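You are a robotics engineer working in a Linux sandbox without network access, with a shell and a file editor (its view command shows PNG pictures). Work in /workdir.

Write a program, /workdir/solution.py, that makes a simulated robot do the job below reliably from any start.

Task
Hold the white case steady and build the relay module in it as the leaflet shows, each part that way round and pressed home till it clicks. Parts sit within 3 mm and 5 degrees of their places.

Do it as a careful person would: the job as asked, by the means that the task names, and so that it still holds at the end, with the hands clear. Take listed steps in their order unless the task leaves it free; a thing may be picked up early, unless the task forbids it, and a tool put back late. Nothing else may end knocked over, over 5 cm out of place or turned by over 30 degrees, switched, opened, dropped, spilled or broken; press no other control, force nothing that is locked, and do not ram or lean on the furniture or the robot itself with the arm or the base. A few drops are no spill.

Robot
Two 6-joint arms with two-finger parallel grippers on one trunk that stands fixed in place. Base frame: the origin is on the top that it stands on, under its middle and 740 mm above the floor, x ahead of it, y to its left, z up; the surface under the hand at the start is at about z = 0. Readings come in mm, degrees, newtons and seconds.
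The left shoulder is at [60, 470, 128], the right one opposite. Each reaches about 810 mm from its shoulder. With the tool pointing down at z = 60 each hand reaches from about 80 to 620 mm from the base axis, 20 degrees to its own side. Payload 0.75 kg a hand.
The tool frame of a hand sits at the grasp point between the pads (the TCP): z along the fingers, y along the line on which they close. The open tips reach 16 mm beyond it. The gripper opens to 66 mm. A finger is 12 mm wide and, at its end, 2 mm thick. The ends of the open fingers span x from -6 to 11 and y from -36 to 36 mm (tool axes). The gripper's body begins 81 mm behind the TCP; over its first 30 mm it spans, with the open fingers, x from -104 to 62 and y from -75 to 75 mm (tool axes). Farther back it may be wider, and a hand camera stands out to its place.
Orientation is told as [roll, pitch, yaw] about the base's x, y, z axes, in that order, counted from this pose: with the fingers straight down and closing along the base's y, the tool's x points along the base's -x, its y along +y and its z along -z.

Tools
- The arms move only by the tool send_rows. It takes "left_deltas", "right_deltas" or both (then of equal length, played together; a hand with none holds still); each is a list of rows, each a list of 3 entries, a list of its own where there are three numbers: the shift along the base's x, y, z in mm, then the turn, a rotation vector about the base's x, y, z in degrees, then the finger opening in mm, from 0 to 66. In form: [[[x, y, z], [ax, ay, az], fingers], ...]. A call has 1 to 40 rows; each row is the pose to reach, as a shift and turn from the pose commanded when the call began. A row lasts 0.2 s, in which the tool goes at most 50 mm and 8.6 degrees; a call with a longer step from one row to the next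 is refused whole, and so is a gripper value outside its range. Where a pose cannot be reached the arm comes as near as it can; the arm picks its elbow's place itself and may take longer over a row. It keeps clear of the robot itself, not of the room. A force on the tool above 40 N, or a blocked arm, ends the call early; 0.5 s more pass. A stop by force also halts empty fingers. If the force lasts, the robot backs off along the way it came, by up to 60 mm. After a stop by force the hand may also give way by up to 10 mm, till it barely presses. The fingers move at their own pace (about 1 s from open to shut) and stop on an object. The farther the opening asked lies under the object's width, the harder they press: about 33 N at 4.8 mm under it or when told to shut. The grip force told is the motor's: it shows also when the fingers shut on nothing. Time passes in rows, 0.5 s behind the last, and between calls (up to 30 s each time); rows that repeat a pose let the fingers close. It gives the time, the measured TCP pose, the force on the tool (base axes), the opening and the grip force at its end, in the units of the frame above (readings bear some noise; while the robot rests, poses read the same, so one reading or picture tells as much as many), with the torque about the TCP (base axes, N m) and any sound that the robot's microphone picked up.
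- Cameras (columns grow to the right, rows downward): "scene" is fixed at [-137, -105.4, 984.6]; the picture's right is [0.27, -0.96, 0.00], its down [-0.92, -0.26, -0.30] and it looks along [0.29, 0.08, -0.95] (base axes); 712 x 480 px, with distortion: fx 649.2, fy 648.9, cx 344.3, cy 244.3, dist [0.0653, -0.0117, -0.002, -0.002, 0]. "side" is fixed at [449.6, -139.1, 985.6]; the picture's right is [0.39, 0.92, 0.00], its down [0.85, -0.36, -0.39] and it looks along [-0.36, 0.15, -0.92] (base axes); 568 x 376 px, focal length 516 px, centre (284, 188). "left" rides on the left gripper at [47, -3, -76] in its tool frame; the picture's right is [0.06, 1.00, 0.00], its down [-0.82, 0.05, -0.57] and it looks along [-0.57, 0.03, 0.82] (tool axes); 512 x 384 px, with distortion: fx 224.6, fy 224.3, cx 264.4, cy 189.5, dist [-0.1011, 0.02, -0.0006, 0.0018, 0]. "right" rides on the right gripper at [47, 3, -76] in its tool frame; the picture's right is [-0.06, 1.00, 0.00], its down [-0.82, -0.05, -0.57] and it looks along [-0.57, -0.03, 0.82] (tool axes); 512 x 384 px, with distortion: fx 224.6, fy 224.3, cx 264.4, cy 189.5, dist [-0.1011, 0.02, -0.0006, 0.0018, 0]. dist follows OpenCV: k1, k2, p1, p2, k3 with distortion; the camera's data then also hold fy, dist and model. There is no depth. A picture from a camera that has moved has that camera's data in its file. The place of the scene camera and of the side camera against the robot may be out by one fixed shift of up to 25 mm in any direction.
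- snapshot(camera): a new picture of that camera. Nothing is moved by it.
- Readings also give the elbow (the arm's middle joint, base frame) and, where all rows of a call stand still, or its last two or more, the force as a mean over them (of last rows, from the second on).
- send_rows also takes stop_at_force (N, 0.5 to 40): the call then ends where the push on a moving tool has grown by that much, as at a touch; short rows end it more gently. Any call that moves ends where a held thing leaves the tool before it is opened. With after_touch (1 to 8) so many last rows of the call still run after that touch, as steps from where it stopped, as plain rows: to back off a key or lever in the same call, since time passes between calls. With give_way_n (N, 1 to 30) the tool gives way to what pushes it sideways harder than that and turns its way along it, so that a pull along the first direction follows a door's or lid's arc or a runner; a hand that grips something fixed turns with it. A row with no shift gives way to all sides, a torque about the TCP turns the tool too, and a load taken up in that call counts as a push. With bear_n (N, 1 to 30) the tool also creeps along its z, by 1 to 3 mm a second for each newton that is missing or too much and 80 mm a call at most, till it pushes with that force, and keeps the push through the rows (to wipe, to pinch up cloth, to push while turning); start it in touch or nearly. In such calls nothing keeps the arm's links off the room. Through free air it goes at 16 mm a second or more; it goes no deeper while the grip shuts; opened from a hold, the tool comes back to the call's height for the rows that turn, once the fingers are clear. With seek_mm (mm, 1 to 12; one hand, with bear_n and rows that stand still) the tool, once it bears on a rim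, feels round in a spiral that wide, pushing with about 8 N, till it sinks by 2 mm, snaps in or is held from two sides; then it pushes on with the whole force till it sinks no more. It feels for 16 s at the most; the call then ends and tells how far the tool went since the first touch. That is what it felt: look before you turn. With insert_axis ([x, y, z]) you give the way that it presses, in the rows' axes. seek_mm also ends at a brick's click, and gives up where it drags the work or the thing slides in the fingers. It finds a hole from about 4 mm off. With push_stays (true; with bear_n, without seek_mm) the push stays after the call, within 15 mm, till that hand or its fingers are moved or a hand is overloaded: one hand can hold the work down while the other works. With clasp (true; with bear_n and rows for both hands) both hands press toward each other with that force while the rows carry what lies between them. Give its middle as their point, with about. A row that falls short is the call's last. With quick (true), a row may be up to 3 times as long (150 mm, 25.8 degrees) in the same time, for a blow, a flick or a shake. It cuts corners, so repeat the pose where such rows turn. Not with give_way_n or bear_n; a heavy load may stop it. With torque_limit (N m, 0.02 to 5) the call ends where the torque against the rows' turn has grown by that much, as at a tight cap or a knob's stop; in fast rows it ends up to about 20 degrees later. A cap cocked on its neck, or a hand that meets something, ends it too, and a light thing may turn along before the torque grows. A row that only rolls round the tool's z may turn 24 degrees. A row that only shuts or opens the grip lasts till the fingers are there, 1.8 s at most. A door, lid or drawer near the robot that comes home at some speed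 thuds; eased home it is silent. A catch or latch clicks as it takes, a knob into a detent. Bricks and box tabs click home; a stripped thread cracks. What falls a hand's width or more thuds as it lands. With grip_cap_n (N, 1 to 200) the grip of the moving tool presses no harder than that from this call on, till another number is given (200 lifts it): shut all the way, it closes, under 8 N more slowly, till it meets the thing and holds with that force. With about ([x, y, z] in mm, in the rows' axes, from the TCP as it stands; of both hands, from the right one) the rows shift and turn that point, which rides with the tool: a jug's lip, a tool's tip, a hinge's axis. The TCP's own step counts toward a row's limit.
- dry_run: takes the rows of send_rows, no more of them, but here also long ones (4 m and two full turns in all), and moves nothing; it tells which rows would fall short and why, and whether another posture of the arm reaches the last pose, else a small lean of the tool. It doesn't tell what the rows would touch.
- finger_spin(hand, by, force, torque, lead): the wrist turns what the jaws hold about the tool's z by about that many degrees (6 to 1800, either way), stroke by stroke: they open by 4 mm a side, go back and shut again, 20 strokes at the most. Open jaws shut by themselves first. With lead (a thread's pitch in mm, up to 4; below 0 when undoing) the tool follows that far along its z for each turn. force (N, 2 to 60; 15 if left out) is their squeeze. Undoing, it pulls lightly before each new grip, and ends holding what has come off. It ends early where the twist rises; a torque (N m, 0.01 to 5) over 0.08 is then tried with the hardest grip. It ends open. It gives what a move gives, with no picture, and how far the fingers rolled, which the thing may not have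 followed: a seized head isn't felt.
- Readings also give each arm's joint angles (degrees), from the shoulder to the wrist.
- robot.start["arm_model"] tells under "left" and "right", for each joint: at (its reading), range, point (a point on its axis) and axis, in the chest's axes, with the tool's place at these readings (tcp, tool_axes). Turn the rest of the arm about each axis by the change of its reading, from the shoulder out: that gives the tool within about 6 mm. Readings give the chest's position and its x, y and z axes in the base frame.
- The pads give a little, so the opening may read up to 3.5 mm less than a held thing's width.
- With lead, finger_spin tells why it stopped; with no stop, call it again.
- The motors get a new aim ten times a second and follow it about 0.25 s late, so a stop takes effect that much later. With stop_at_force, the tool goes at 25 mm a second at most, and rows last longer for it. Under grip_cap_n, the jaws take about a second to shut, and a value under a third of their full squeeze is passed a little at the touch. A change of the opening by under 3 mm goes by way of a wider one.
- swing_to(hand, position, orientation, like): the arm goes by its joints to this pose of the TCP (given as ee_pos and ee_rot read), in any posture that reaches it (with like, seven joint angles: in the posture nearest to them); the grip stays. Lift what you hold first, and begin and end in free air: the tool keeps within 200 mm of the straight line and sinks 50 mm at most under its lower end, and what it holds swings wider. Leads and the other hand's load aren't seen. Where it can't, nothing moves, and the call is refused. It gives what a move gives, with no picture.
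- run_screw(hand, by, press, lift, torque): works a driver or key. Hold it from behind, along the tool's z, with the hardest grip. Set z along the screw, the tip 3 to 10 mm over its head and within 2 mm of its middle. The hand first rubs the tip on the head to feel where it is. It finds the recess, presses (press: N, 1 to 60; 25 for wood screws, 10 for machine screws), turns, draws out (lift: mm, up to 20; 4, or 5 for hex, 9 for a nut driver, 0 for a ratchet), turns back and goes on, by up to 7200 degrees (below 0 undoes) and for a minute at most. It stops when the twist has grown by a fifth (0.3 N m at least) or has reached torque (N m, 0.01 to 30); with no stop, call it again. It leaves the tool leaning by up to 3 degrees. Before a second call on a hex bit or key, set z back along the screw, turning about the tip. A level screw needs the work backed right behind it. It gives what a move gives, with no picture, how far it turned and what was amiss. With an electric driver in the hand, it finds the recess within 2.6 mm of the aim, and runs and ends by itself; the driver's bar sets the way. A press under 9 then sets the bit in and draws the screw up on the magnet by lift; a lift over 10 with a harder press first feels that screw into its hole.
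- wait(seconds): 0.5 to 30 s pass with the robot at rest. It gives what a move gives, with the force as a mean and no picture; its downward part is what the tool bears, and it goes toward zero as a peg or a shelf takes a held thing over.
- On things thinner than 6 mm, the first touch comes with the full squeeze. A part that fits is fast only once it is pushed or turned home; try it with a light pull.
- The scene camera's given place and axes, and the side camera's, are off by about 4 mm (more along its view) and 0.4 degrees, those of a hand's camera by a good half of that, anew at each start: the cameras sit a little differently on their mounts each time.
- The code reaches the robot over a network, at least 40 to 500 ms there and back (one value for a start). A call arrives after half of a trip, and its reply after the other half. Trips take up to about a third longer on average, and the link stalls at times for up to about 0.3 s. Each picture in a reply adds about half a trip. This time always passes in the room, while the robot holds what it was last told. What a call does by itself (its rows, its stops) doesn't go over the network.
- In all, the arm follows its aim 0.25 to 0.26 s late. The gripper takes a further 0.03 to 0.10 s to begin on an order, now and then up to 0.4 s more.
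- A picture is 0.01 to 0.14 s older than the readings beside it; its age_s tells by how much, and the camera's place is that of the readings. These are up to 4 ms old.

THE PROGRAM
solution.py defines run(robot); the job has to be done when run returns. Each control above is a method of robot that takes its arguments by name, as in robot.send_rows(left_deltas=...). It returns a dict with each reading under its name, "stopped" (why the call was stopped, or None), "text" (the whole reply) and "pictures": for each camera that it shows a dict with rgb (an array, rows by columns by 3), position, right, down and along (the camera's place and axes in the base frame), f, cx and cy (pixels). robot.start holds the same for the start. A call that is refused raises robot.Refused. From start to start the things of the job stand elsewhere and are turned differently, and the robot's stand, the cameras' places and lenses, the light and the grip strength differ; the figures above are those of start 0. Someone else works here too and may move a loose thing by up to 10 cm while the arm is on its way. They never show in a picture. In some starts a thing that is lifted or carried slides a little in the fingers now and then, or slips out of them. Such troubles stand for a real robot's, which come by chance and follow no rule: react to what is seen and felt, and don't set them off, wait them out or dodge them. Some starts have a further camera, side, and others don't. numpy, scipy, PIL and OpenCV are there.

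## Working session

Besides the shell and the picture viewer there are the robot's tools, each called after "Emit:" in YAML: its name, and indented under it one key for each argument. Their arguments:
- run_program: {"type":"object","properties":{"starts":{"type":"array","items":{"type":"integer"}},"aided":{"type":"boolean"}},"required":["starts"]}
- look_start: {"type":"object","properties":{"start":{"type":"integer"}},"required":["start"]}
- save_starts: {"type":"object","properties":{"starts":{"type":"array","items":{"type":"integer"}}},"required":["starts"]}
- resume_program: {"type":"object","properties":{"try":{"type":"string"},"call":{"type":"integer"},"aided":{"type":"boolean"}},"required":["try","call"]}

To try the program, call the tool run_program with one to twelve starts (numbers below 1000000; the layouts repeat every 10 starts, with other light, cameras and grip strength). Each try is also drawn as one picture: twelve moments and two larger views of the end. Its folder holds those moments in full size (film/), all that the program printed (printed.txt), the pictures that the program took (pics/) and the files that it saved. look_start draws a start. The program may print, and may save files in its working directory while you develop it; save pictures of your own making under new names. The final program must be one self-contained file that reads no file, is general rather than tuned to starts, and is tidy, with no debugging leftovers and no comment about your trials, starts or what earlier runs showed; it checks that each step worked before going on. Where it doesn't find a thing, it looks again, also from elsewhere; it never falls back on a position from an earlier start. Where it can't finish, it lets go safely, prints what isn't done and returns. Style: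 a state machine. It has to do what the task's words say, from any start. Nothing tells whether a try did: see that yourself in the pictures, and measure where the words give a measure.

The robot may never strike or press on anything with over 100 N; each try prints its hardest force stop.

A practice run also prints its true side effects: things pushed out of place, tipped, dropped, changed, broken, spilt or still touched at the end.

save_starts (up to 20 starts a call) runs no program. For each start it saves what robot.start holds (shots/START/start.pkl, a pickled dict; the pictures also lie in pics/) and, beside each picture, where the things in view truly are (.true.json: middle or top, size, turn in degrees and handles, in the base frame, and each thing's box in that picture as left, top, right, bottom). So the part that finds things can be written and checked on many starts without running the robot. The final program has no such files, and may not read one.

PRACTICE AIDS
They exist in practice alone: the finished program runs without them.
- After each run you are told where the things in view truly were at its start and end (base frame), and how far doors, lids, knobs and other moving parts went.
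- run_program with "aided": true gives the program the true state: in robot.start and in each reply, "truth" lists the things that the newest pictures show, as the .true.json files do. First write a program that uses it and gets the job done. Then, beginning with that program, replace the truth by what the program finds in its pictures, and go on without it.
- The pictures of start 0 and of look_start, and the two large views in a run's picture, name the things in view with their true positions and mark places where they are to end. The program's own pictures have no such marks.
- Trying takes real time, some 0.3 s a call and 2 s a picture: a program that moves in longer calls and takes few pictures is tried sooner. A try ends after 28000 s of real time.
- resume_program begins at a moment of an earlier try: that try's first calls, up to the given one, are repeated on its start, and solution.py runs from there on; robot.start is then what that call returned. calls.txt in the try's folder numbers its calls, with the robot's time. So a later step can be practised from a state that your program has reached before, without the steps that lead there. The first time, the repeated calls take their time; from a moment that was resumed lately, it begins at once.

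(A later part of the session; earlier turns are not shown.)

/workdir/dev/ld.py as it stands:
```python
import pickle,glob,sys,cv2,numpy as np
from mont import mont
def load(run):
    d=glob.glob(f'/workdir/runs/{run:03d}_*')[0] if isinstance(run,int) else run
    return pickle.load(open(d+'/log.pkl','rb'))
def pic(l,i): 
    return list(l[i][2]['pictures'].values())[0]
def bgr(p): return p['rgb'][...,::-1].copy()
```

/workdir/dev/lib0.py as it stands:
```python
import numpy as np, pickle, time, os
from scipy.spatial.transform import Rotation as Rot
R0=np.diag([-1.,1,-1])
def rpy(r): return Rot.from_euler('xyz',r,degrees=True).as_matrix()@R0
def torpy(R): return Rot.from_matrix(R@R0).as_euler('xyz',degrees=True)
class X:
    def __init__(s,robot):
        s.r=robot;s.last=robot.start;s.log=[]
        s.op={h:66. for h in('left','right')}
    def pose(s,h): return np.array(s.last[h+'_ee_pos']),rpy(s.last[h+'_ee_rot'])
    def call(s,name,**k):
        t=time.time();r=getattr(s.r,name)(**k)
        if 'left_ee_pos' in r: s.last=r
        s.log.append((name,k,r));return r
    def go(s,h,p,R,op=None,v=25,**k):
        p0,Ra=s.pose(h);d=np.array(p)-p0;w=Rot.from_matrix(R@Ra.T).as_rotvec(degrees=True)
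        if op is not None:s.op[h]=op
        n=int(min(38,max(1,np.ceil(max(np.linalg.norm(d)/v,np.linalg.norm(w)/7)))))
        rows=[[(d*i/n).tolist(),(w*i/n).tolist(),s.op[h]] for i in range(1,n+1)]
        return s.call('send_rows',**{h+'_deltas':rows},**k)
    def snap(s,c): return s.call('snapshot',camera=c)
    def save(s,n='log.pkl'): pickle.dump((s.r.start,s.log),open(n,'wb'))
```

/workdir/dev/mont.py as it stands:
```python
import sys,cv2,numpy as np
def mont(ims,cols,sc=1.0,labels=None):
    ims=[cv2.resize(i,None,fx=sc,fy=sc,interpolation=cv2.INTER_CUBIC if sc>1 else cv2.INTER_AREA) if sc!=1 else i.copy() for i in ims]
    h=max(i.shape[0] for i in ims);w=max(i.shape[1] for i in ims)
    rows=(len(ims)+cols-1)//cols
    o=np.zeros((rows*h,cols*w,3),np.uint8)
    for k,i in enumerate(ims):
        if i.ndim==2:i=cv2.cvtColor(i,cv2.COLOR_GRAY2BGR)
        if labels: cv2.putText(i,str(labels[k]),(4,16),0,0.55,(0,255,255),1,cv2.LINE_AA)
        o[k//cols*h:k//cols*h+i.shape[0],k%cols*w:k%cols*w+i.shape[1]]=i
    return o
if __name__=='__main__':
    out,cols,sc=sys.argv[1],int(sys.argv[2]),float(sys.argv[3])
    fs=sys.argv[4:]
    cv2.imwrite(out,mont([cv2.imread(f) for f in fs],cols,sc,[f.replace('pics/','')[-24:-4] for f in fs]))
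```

View /workdir/v/a.png

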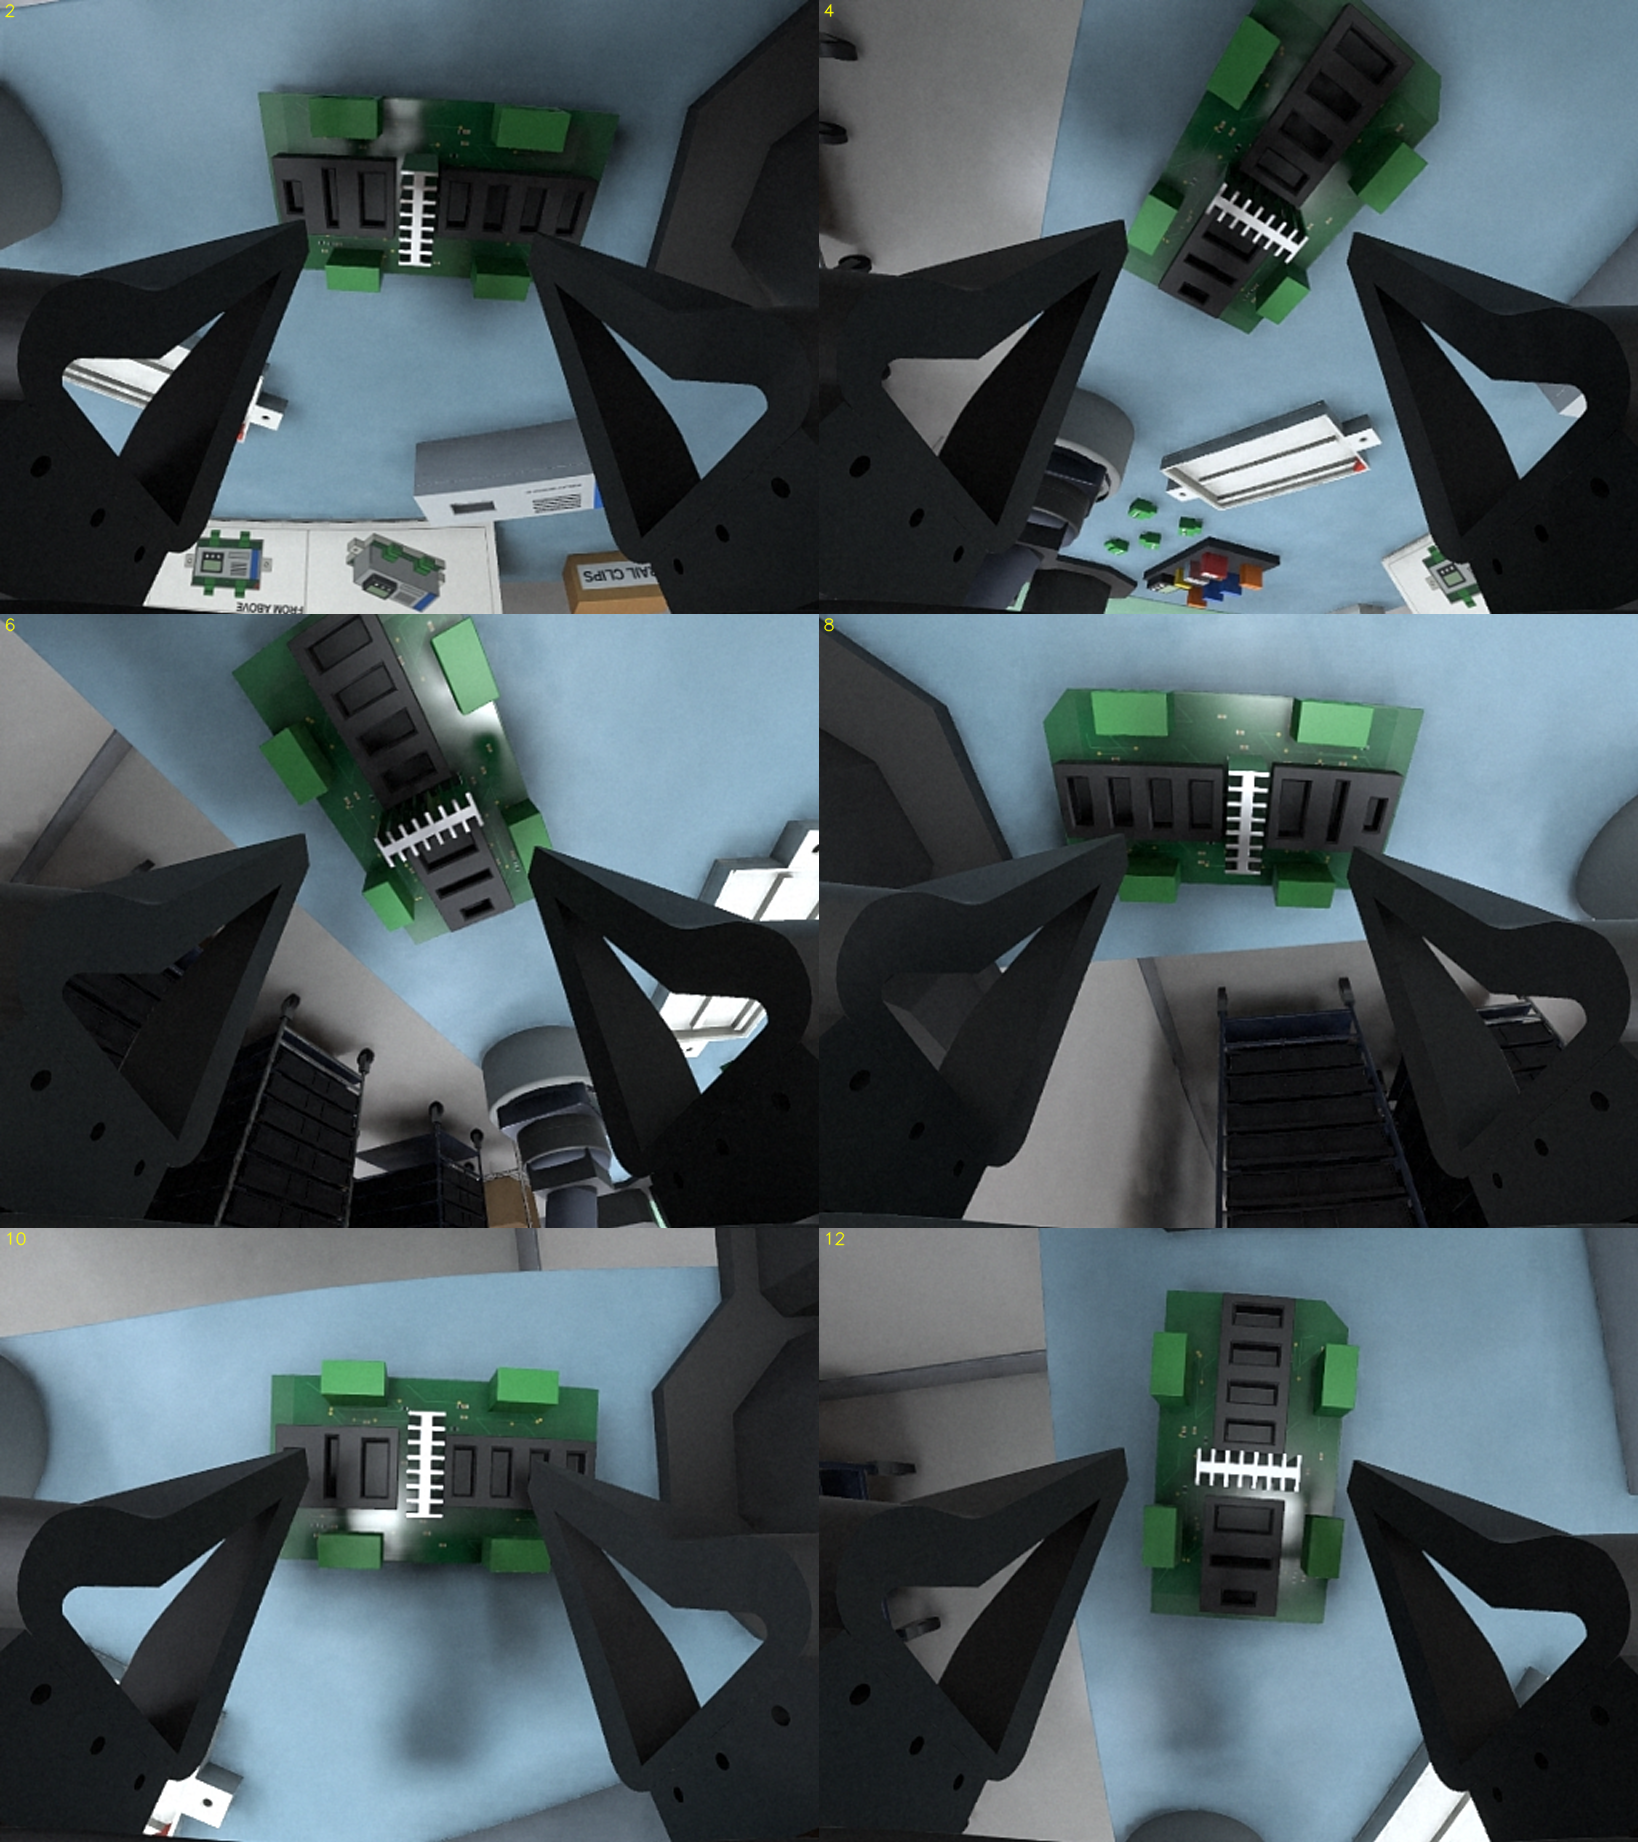

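```bash
cd /workdir/dev; python3 - <<'E'
from ld import *
s,l=load(4)
for i,(n,k,r) in enumerate(l):
    if n=='send_rows' and i<32: print(i,r['left_ee_pos'],r['left_elbow'],r['left_joint angles'][1], 'leant' in r['text'])
cv2.imwrite('../v/a.png',mont([bgr(pic(l,i))[:260] for i in (15,17,19,21,24,26,28,30)],2,1.6,(15,17,19,21,24,26,28,30)))
cv2.imwrite('../v/b.png',mont([bgr(pic(l,i))[30:230,130:390] for i in (35,37,39,41,43,46,48,50,52)],3,2.2,(35,37,39,41,43,46,48,50,52)))
E
```

```text
0 [200.3, 199.6, 202.8] [62.9, 463.1, 434.0] -9.8 False
1 [47.7, 251.7, 98.4] [62.8, 523.0, 428.9] -21.1 False
3 [45.2, 252.9, 94.8] [63.0, 522.0, 429.2] -21.0 False
5 [52.9, 253.2, 92.0] [60.9, 518.0, 429.8] -20.3 False
7 [53.8, 251.8, 90.5] [61.1, 515.0, 430.9] -19.7 False
9 [66.0, 242.3, 87.4] [70.1, 446.0, 433.0] -6.3 False
11 [48.9, 235.6, 90.2] [55.1, 388.9, 423.2] 4.1 False
13 [147.1, 246.9, 157.9] [44.1, 512.0, 431.1] -19.7 False
14 [264.1, 297.3, 110.5] [52.9, 476.0, 433.9] -13.0 False
16 [271.0, 308.5, 108.6] [54.1, 473.9, 434.0] -12.6 False
18 [276.9, 314.1, 105.9] [59.0, 470.9, 434.0] -11.6 False
20 [294.5, 301.2, 103.6] [152.0, 427.1, 416.0] 8.2 False
22 [153.1, 152.5, 160.1] [71.0, 431.9, 431.0] -3.8 False
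23 [157.2, 36.1, 68.7] [97.0, 305.0, 382.8] 22.3 False
25 [159.6, 32.9, 71.5] [99.0, 303.9, 382.0] 22.6 False
27 [163.1, 33.3, 71.8] [99.9, 303.9, 382.2] 22.7 False
29 [155.2, 18.1, 67.0] [80.1, 225.0, 311.1] 42.1 False
31 [201.1, 291.4, 193.4] [25.0, 514.9, 429.0] -22.0 True
```

View /workdir/v/a.png

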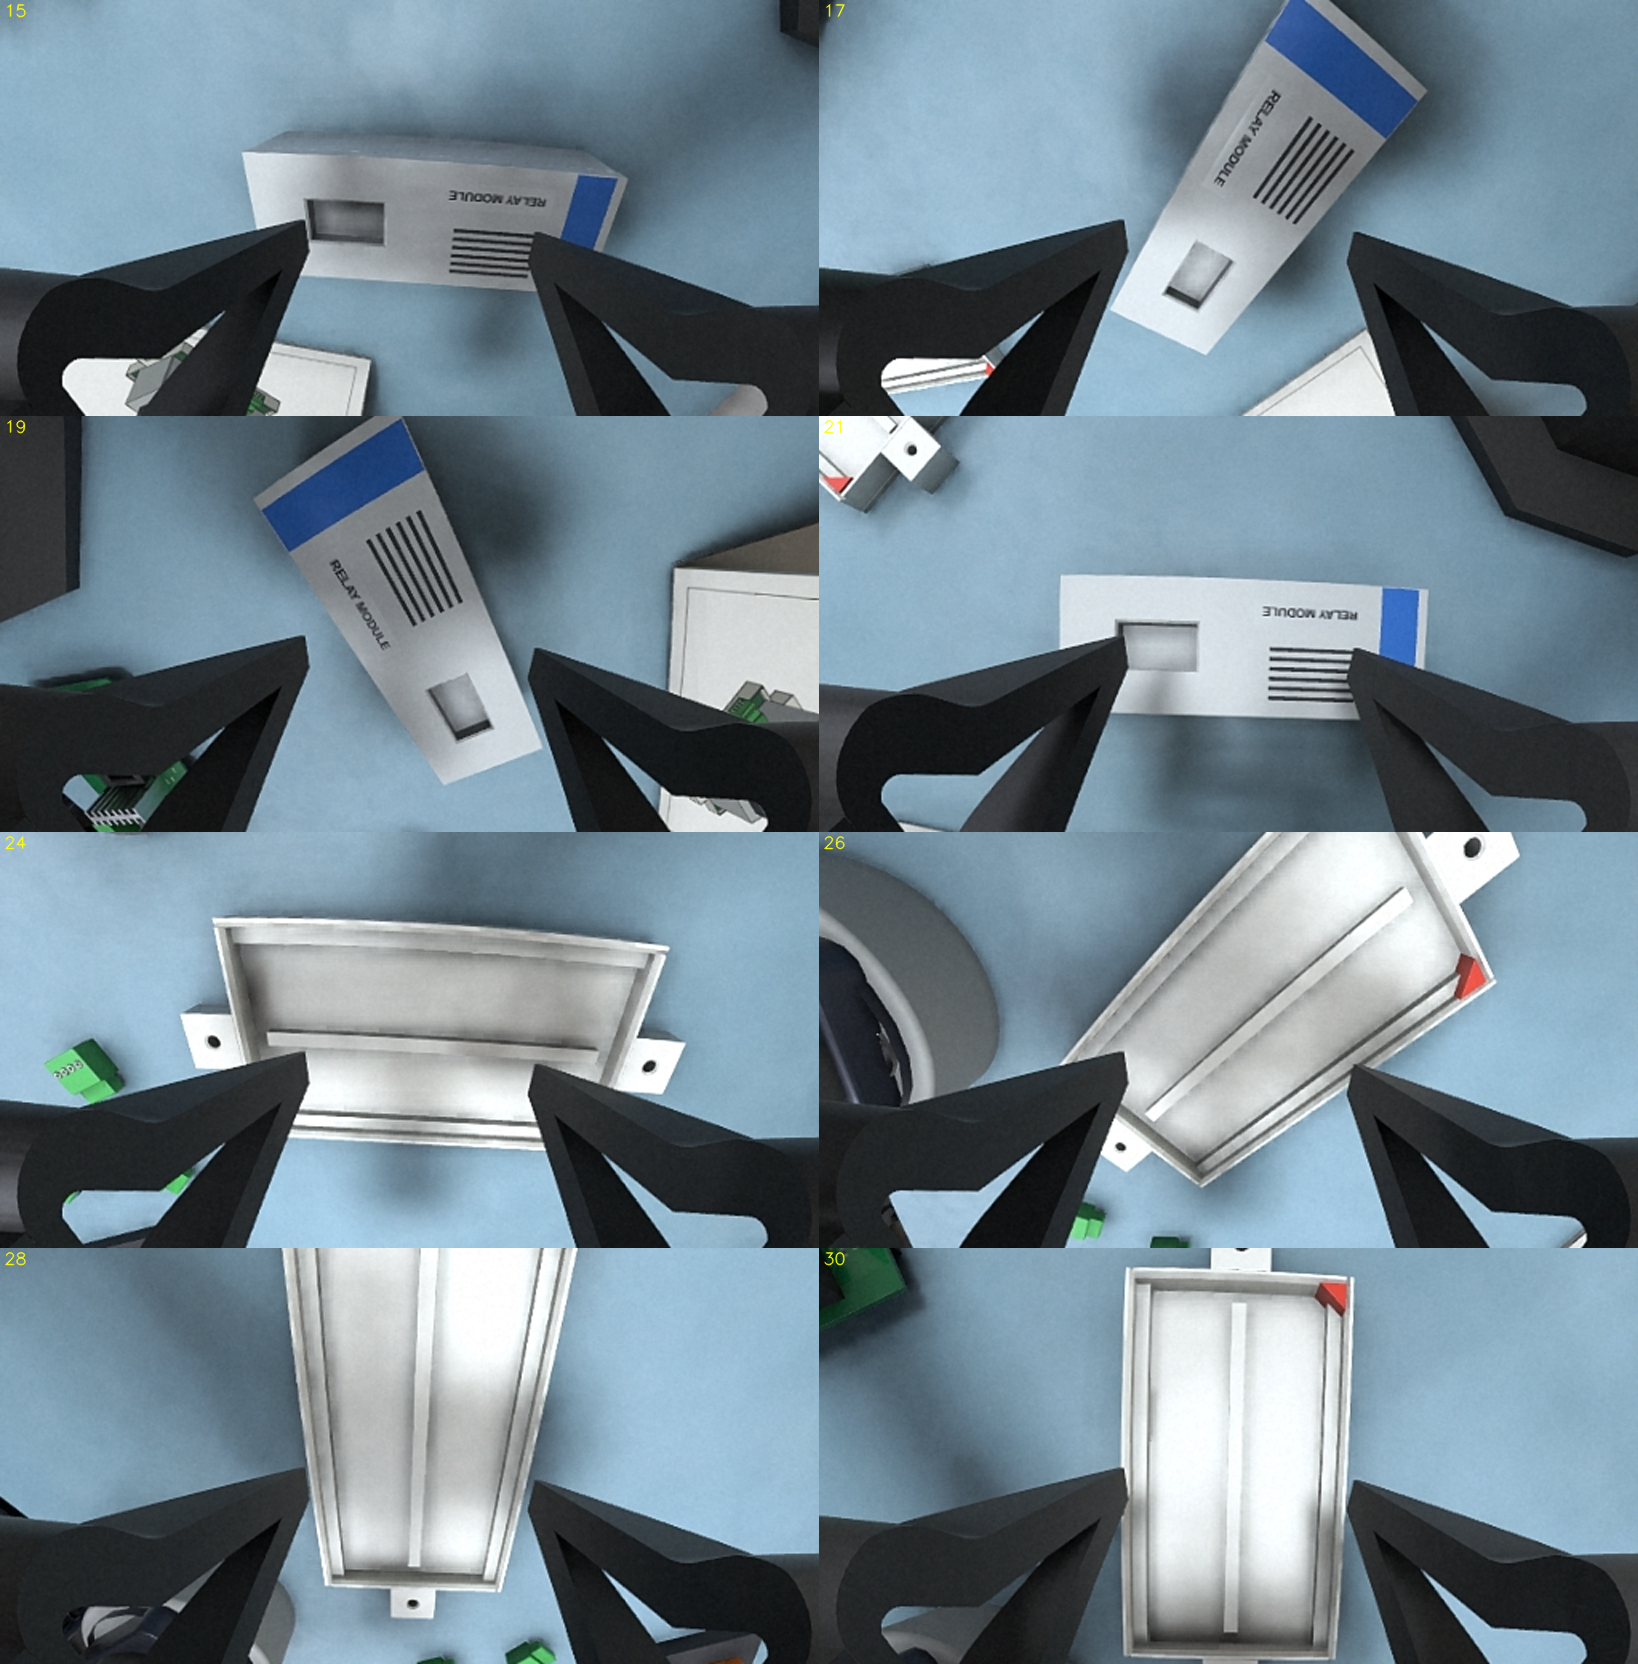

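View /workdir/v/b.png

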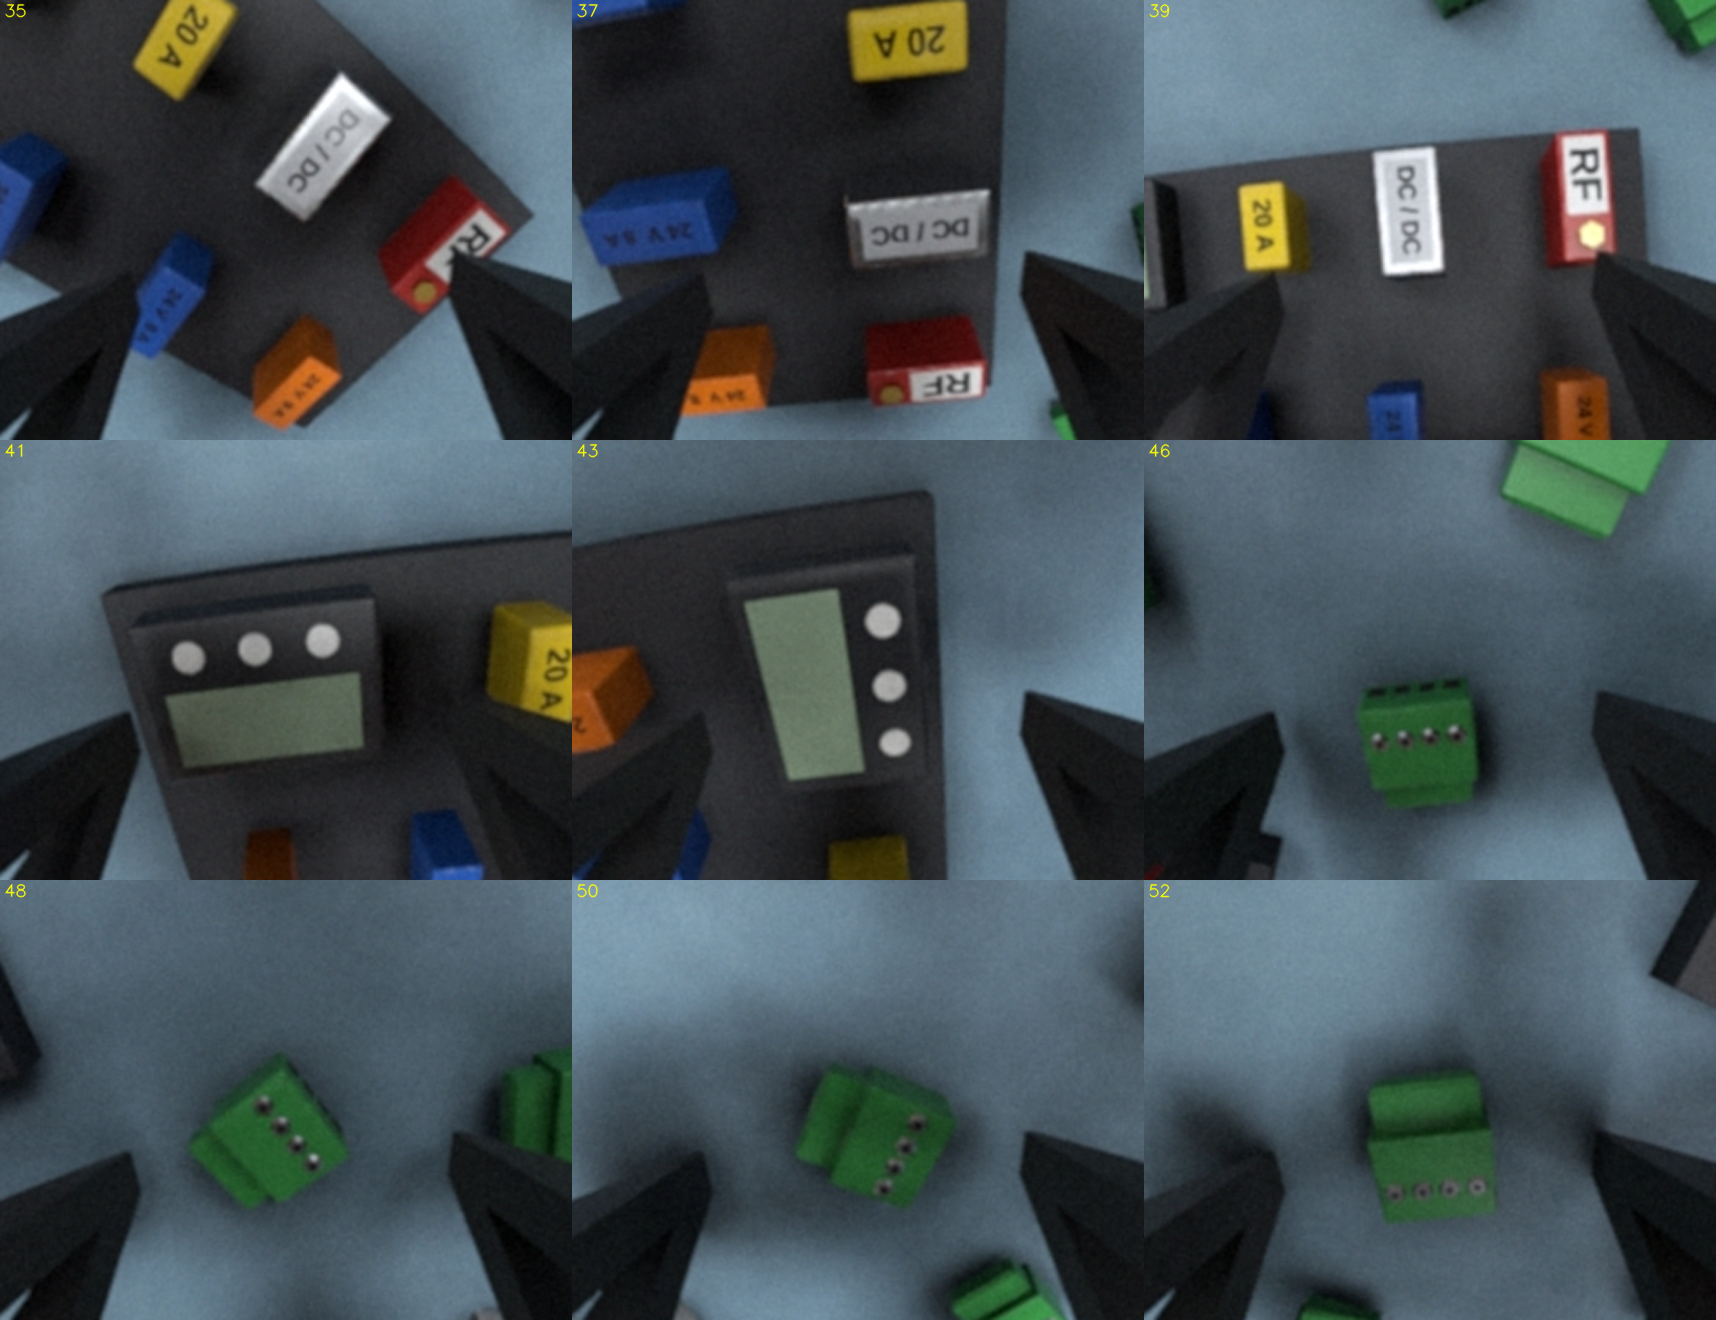

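```bash
cd /workdir/dev; ls ../runs/004_start9/film; python3 - <<'E'
from ld import *
import glob
s,l=load(4)
fs=sorted(glob.glob('../runs/004_start9/film/*'))
a=cv2.imread(fs[7]);print(a.shape)
cv2.imwrite('../v/a.png',mont([a,cv2.imread('../shots/14/pics/000_side.png'),cv2.imread('../shots/13/pics/000_side.png'),cv2.imread('../shots/15/pics/000_left.png'),cv2.rotate(bgr(pic(l,55)),1),cv2.rotate(bgr(pic(l,57)),1)],3,1))
E
```

```text
00_0s.png
01_7s.png
02_18s.png
03_25s.png
04_33s.png
05_46s.png
06_52s.png
07_64s.png
08_70s.png
09_77s.png
10_90s.png
11_90s.png
(400, 640, 3)
```

View /workdir/v/a.png

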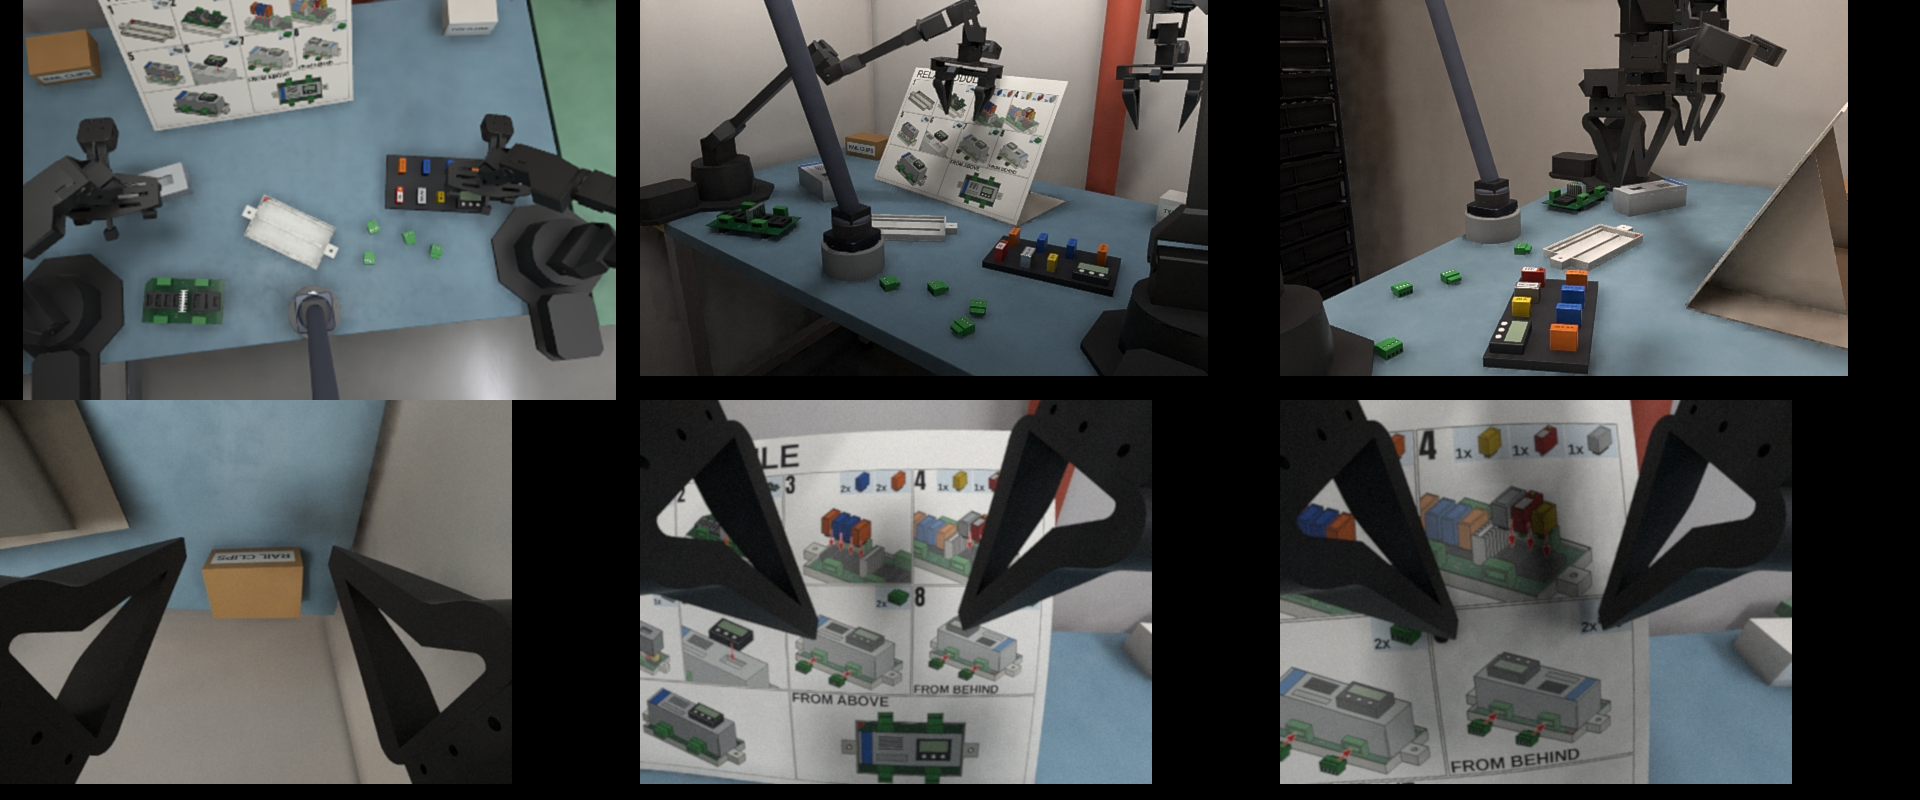

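```bash
cd /workdir
cd dev; python3 - <<'E'
from ld import *
s,l=load(4)
from scipy.spatial.transform import Rotation as Rot
def K(p): return np.array([[p['f'],0,p['cx']],[0,p['fy'],p['cy']],[0,0,1]]),np.array(p['dist'])
def rect(p,obj,img,z,ext=(110,55),sc=5):
    k,d=K(p)
    ok,r,t=cv2.solvePnP(np.array(obj,float),np.array(img,float),k,d,flags=cv2.SOLVEPNP_SQPNP)
    X,Y=np.meshgrid(np.arange(-ext[0],ext[0],1/sc),np.arange(ext[1],-ext[1],-1/sc))
    uv=cv2.projectPoints(np.c_[X.ravel(),Y.ravel(),np.full(X.size,z)],r,t,k,d)[0].reshape(*X.shape,2).astype(np.float32)
    o=cv2.remap(bgr(p),uv[...,0],uv[...,1],cv2.INTER_CUBIC)
    o=(255*(o/255.)**.7).astype(np.uint8)
    for x in range(-100,101,10):
        u=int((x+ext[0])*sc);cv2.line(o,(u,0),(u,8),(0,0,255));cv2.putText(o,str(x),(u-10,20),0,.4,(0,0,255))
    for y in range(-50,51,10):
        v=int((ext[1]-y)*sc);cv2.line(o,(0,v),(8,v),(0,0,255));cv2.putText(o,str(y),(10,v+4),0,.4,(0,0,255))
    print(-Rot.from_rotvec(r.ravel()).as_matrix().T@t.ravel())
    return o
f=lambda u,v,ox,oy:((u-ox)/1.6-.19,(v-oy)/1.6-.19)
a=rect(pic(l,12),[(-76.5,-42.5,0),(76.5,-42.5,0),(76.5,42.5,0),(-76.5,33.5,0),(-67.5,42.5,0)],[f(1167,1290,819,1228),f(1151,1612,819,1228),f(1324,1622,819,1228),f(1327,1300,819,1228),f(1347,1328,819,1228)],8)
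b=rect(pic(l,30),[(-80,-46,14),(80,-46,14),(80,46,14),(-80,46,14)],[f(1127,1268,819,1248),f(1124,1656,819,1248),f(1334,1659,819,1248),f(1354,1278,819,1248)],14)
c=rect(pic(l,21),[(76.5,-28,48),(-76.5,-28,48),(-76.5,28,48),(76.5,28,48)],[f(1061,575,819,416),f(1428,590,819,416),f(1424,720,819,416),f(1058,713,819,416)],48,(110,35))
cv2.imwrite('../v/a.png',np.vstack([a,b,c]))
E
```

```text
[ 17.98960697  -7.87864018 170.00691172]
[ 15.51494783  -1.31382631 161.70680381]
[ 10.29574902  22.54509646 193.62264232]
```

View /workdir/v/a.png

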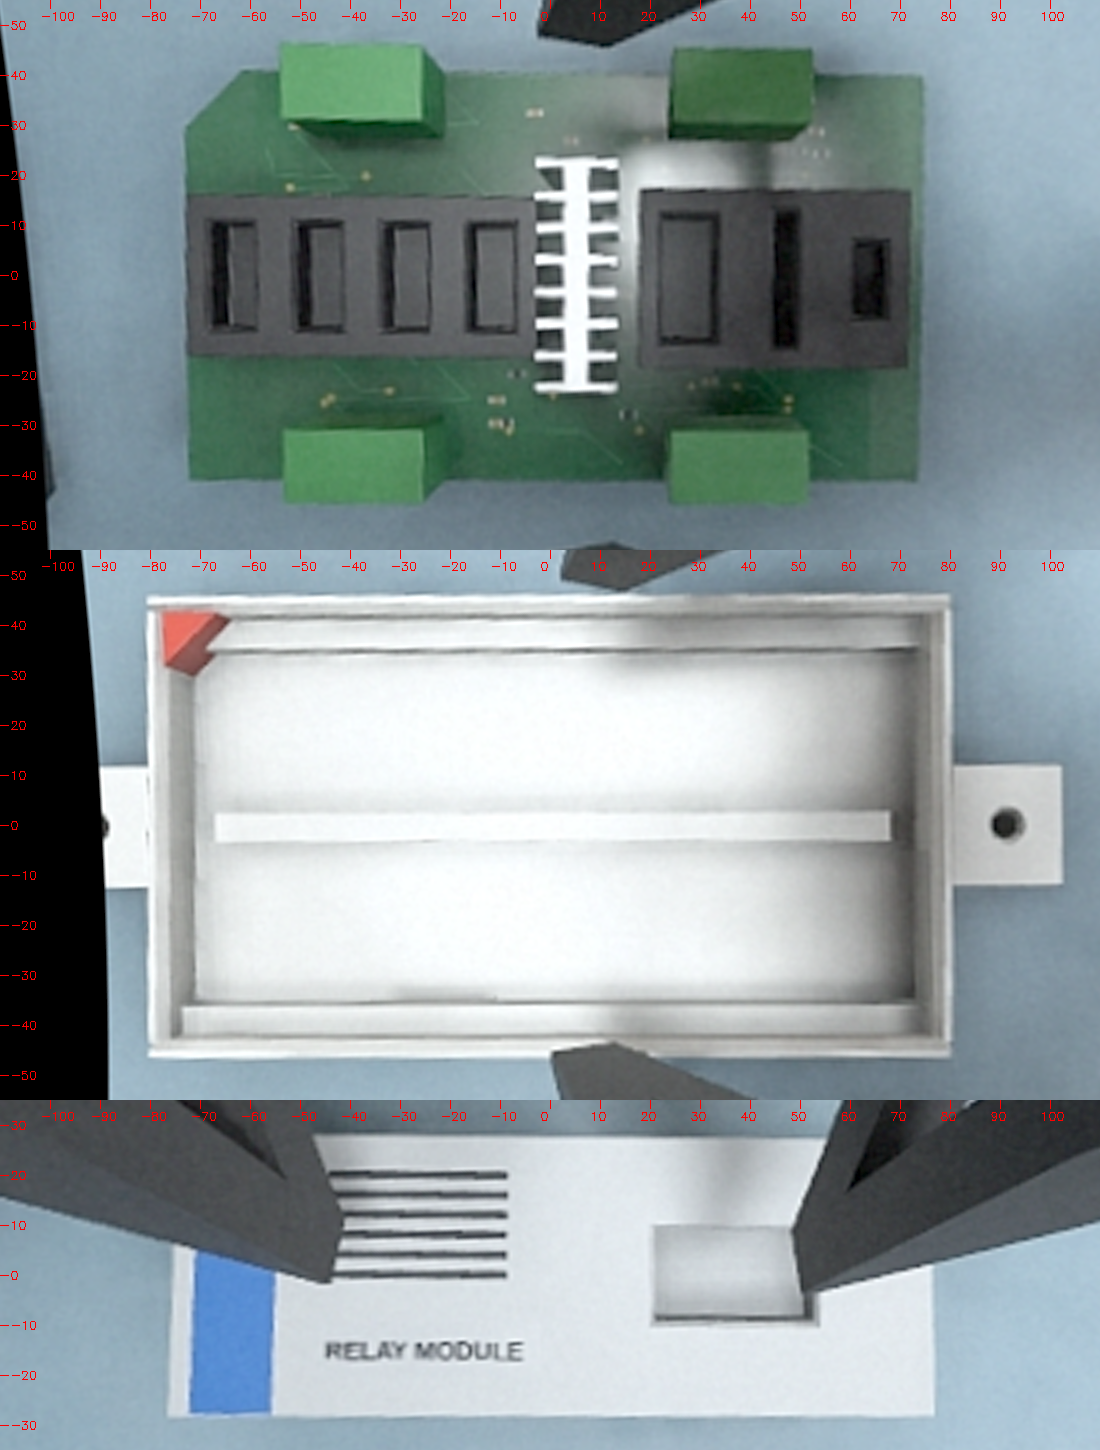

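```bash
cd /workdir/dev; cat > kin0.py <<'E'
import numpy as np
from scipy.spatial.transform import Rotation as Rot
def rx(a):c,s=np.cos(a),np.sin(a);return np.array([[1,0,0],[0,c,-s],[0,s,c]])
def ry(a):c,s=np.cos(a),np.sin(a);return np.array([[c,0,s],[0,1,0],[-s,0,c]])
def rz(a):c,s=np.cos(a),np.sin(a);return np.array([[c,-s,0],[s,c,0],[0,0,1]])
FL=np.array([[0,0,1],[0,1,0],[-1,0,0.]])
def fk(h,q):
    s=1 if h=='right' else -1
    q=np.radians(q)
    R=rz(s*q[0])@ry(q[1]);p=np.array([60,-470*s,128.])+R@[59.55,0,300]
    R=R@ry(q[2]-np.pi/2);p=p+R@[300,0,0]
    R=R@rx(s*q[3])@ry(q[4])@rx(s*q[5])
    T=np.eye(4);T[:3,:3]=R@FL;T[:3,3]=p+R@[199.7,0,0];return T
def ik(h,T):
    s=1 if h=='right' else -1
    w=T[:3,3]-199.7*T[:3,2]-[60,-470*s,128.]
    pan=np.arctan2(w[1],w[0]);r=np.hypot(w[0],w[1]);d=np.hypot(r,w[2]);L=np.hypot(59.55,300);o=np.arctan2(59.55,300)
    a=np.arccos((L*L+d*d-300**2)/(2*L*d));b=np.arccos((L*L+300**2-d*d)/(2*L*300))
    q1=np.arctan2(r,w[2])-a-o;q2=np.pi-b+o
    M=(rz(pan)@ry(q1+q2-np.pi/2)).T@T[:3,:3]@FL.T
    q4=np.arccos(M[0,0]);q3=np.arctan2(M[1,0],-M[2,0]);q5=np.arctan2(M[0,1],M[0,2])
    return np.degrees([s*pan,q1,q2,s*q3,q4,s*q5])
E
python3 - <<'E'
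from ld import *
from kin0 import *
from lib0 import rpy
np.set_printoptions(precision=2,suppress=True,linewidth=150)
s,l=load(4)
for n,k,r in l[::9]:
    if n!='send_rows':continue
    for h in('left','right'):
        q=np.delete(r[h+'_joint angles'],2);T=fk(h,q);R=rpy(r[h+'_ee_rot'])
        T2=np.eye(4);T2[:3,:3]=R;T2[:3,3]=r[h+'_ee_pos']
        print(h,T[:3,3]-r[h+'_ee_pos'],Rot.from_matrix(T[:3,:3]@R.T).as_rotvec(degrees=True),ik(h,T2)-q)
E
cd ..; cat dev/lib0.py dev/kin0.py > solution.py; cat >> solution.py <<'E'
def run(robot):
    np.set_printoptions(precision=2,suppress=True,linewidth=170)
    x=X(robot);h='right'
    def TT(p,R):T=np.eye(4);T[:3,:3]=R;T[:3,3]=p;return T
    s=robot.start
    cmd=[TT(*x.pose(h))]
    def send(Ts,tag=''):
        rows=[[(T[:3,3]-cmd[0][:3,3]).tolist(),Rot.from_matrix(T[:3,:3]@cmd[0][:3,:3].T).as_rotvec(degrees=True).tolist(),66] for T in Ts]
        r=x.call('send_rows',right_deltas=rows);cmd[0]=Ts[-1]
        M=TT(*x.pose(h))
        print(tag,'cmd',cmd[0][:3,3],'meas',M[:3,3],'dq',ik(h,M)-ik(h,cmd[0]),'F',r[h+'_contact_force'],r['stopped'] or '')
    x.go('left',[200,200,160],rpy([0,0,0]))
    A=cmd[0];B=TT([180,-20,90],rpy([0,0,80]))
    w=Rot.from_matrix(B[:3,:3]@A[:3,:3].T).as_rotvec()
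    send([TT(A[:3,3]+(B[:3,3]-A[:3,3])*i/16,Rot.from_rotvec(w*i/16).as_matrix()@A[:3,:3]) for i in range(1,17)],'go')
    send([B]*3,'still');send([B]*3,'still')
    x.call('wait',seconds=5);print(x.pose(h)[0])
    for ax in range(3):
        for d in [1,2,3,4,6,8,10,8,6,4,2,0,-2,-4,-6,-8,-10,0]:
            T=B.copy();T[ax,3]+=d;send([T],f'ax{ax} {d}')
            if d in(10,-10,0):x.snap(h)
    x.save()
E
```

```text
left [-0.01  0.11 -0.61] [ 0.05  0.11 -0.12] [ 0.05 -0.05 -0.07 -0.07  0.03  0.18]
right [ 0.21 -0.07 -0.02] [-0.03  0.02  0.06] [ 0.02 -0.05  0.05  0.02 -0.04  0.09]
left [ 0.18 -0.17 -0.2 ] [ 0.02  0.03 -0.08] [ 0.02 -0.11  0.06  0.01 -0.02  0.1 ]
right [0.06 0.01 0.27] [-0.03 -0.08  0.06] [-0.04 -0.    0.06  0.08 -0.02  0.05]
left [-0.14  0.35  0.06] [ 0.08 -0.01 -0.09] [-0.01  0.04 -0.03  0.07 -0.05  0.05]
right [-0.24  0.27  0.37] [ 0.14 -0.02  0.1 ] [-0.    0.05  0.03 -0.11  0.03  0.06]
left [-0.14  0.06 -0.14] [ 0.08 -0.01 -0.11] [-0.03 -0.04  0.04  0.03 -0.08  0.06]
right [ 0.06  0.4  -0.08] [0.08 0.06 0.1 ] [ 0.01 -0.05  0.04 -0.11  0.01  0.07]
left [-0.27 -0.25  0.4 ] [-0.07  0.08 -0.1 ] [-0.    0.01  0.07 -0.1  -0.07  0.12]
right [ 0.01 -0.51  0.1 ] [-0.05  0.    0.03] [ 0.04  0.06 -0.04  0.03 -0.06  0.06]
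left [-0.37 -0.05  0.3 ] [ 0.03  0.08 -0.11] [-0.04 -0.01  0.06 -0.05 -0.13  0.07]
right [-0.05  0.11 -0.08] [0.04 0.01 0.02] [ 0.   -0.   -0.01 -0.03  0.05  0.04]
left [-0.16 -0.33  0.27] [-0.05  0.02 -0.11] [-0.04 -0.01  0.06 -0.05 -0.03  0.07]
right [-0.01 -0.17  0.09] [-0.06  0.08 -0.01] [ 0.02 -0.55  1.12 -0.   -0.65  0.19]
```

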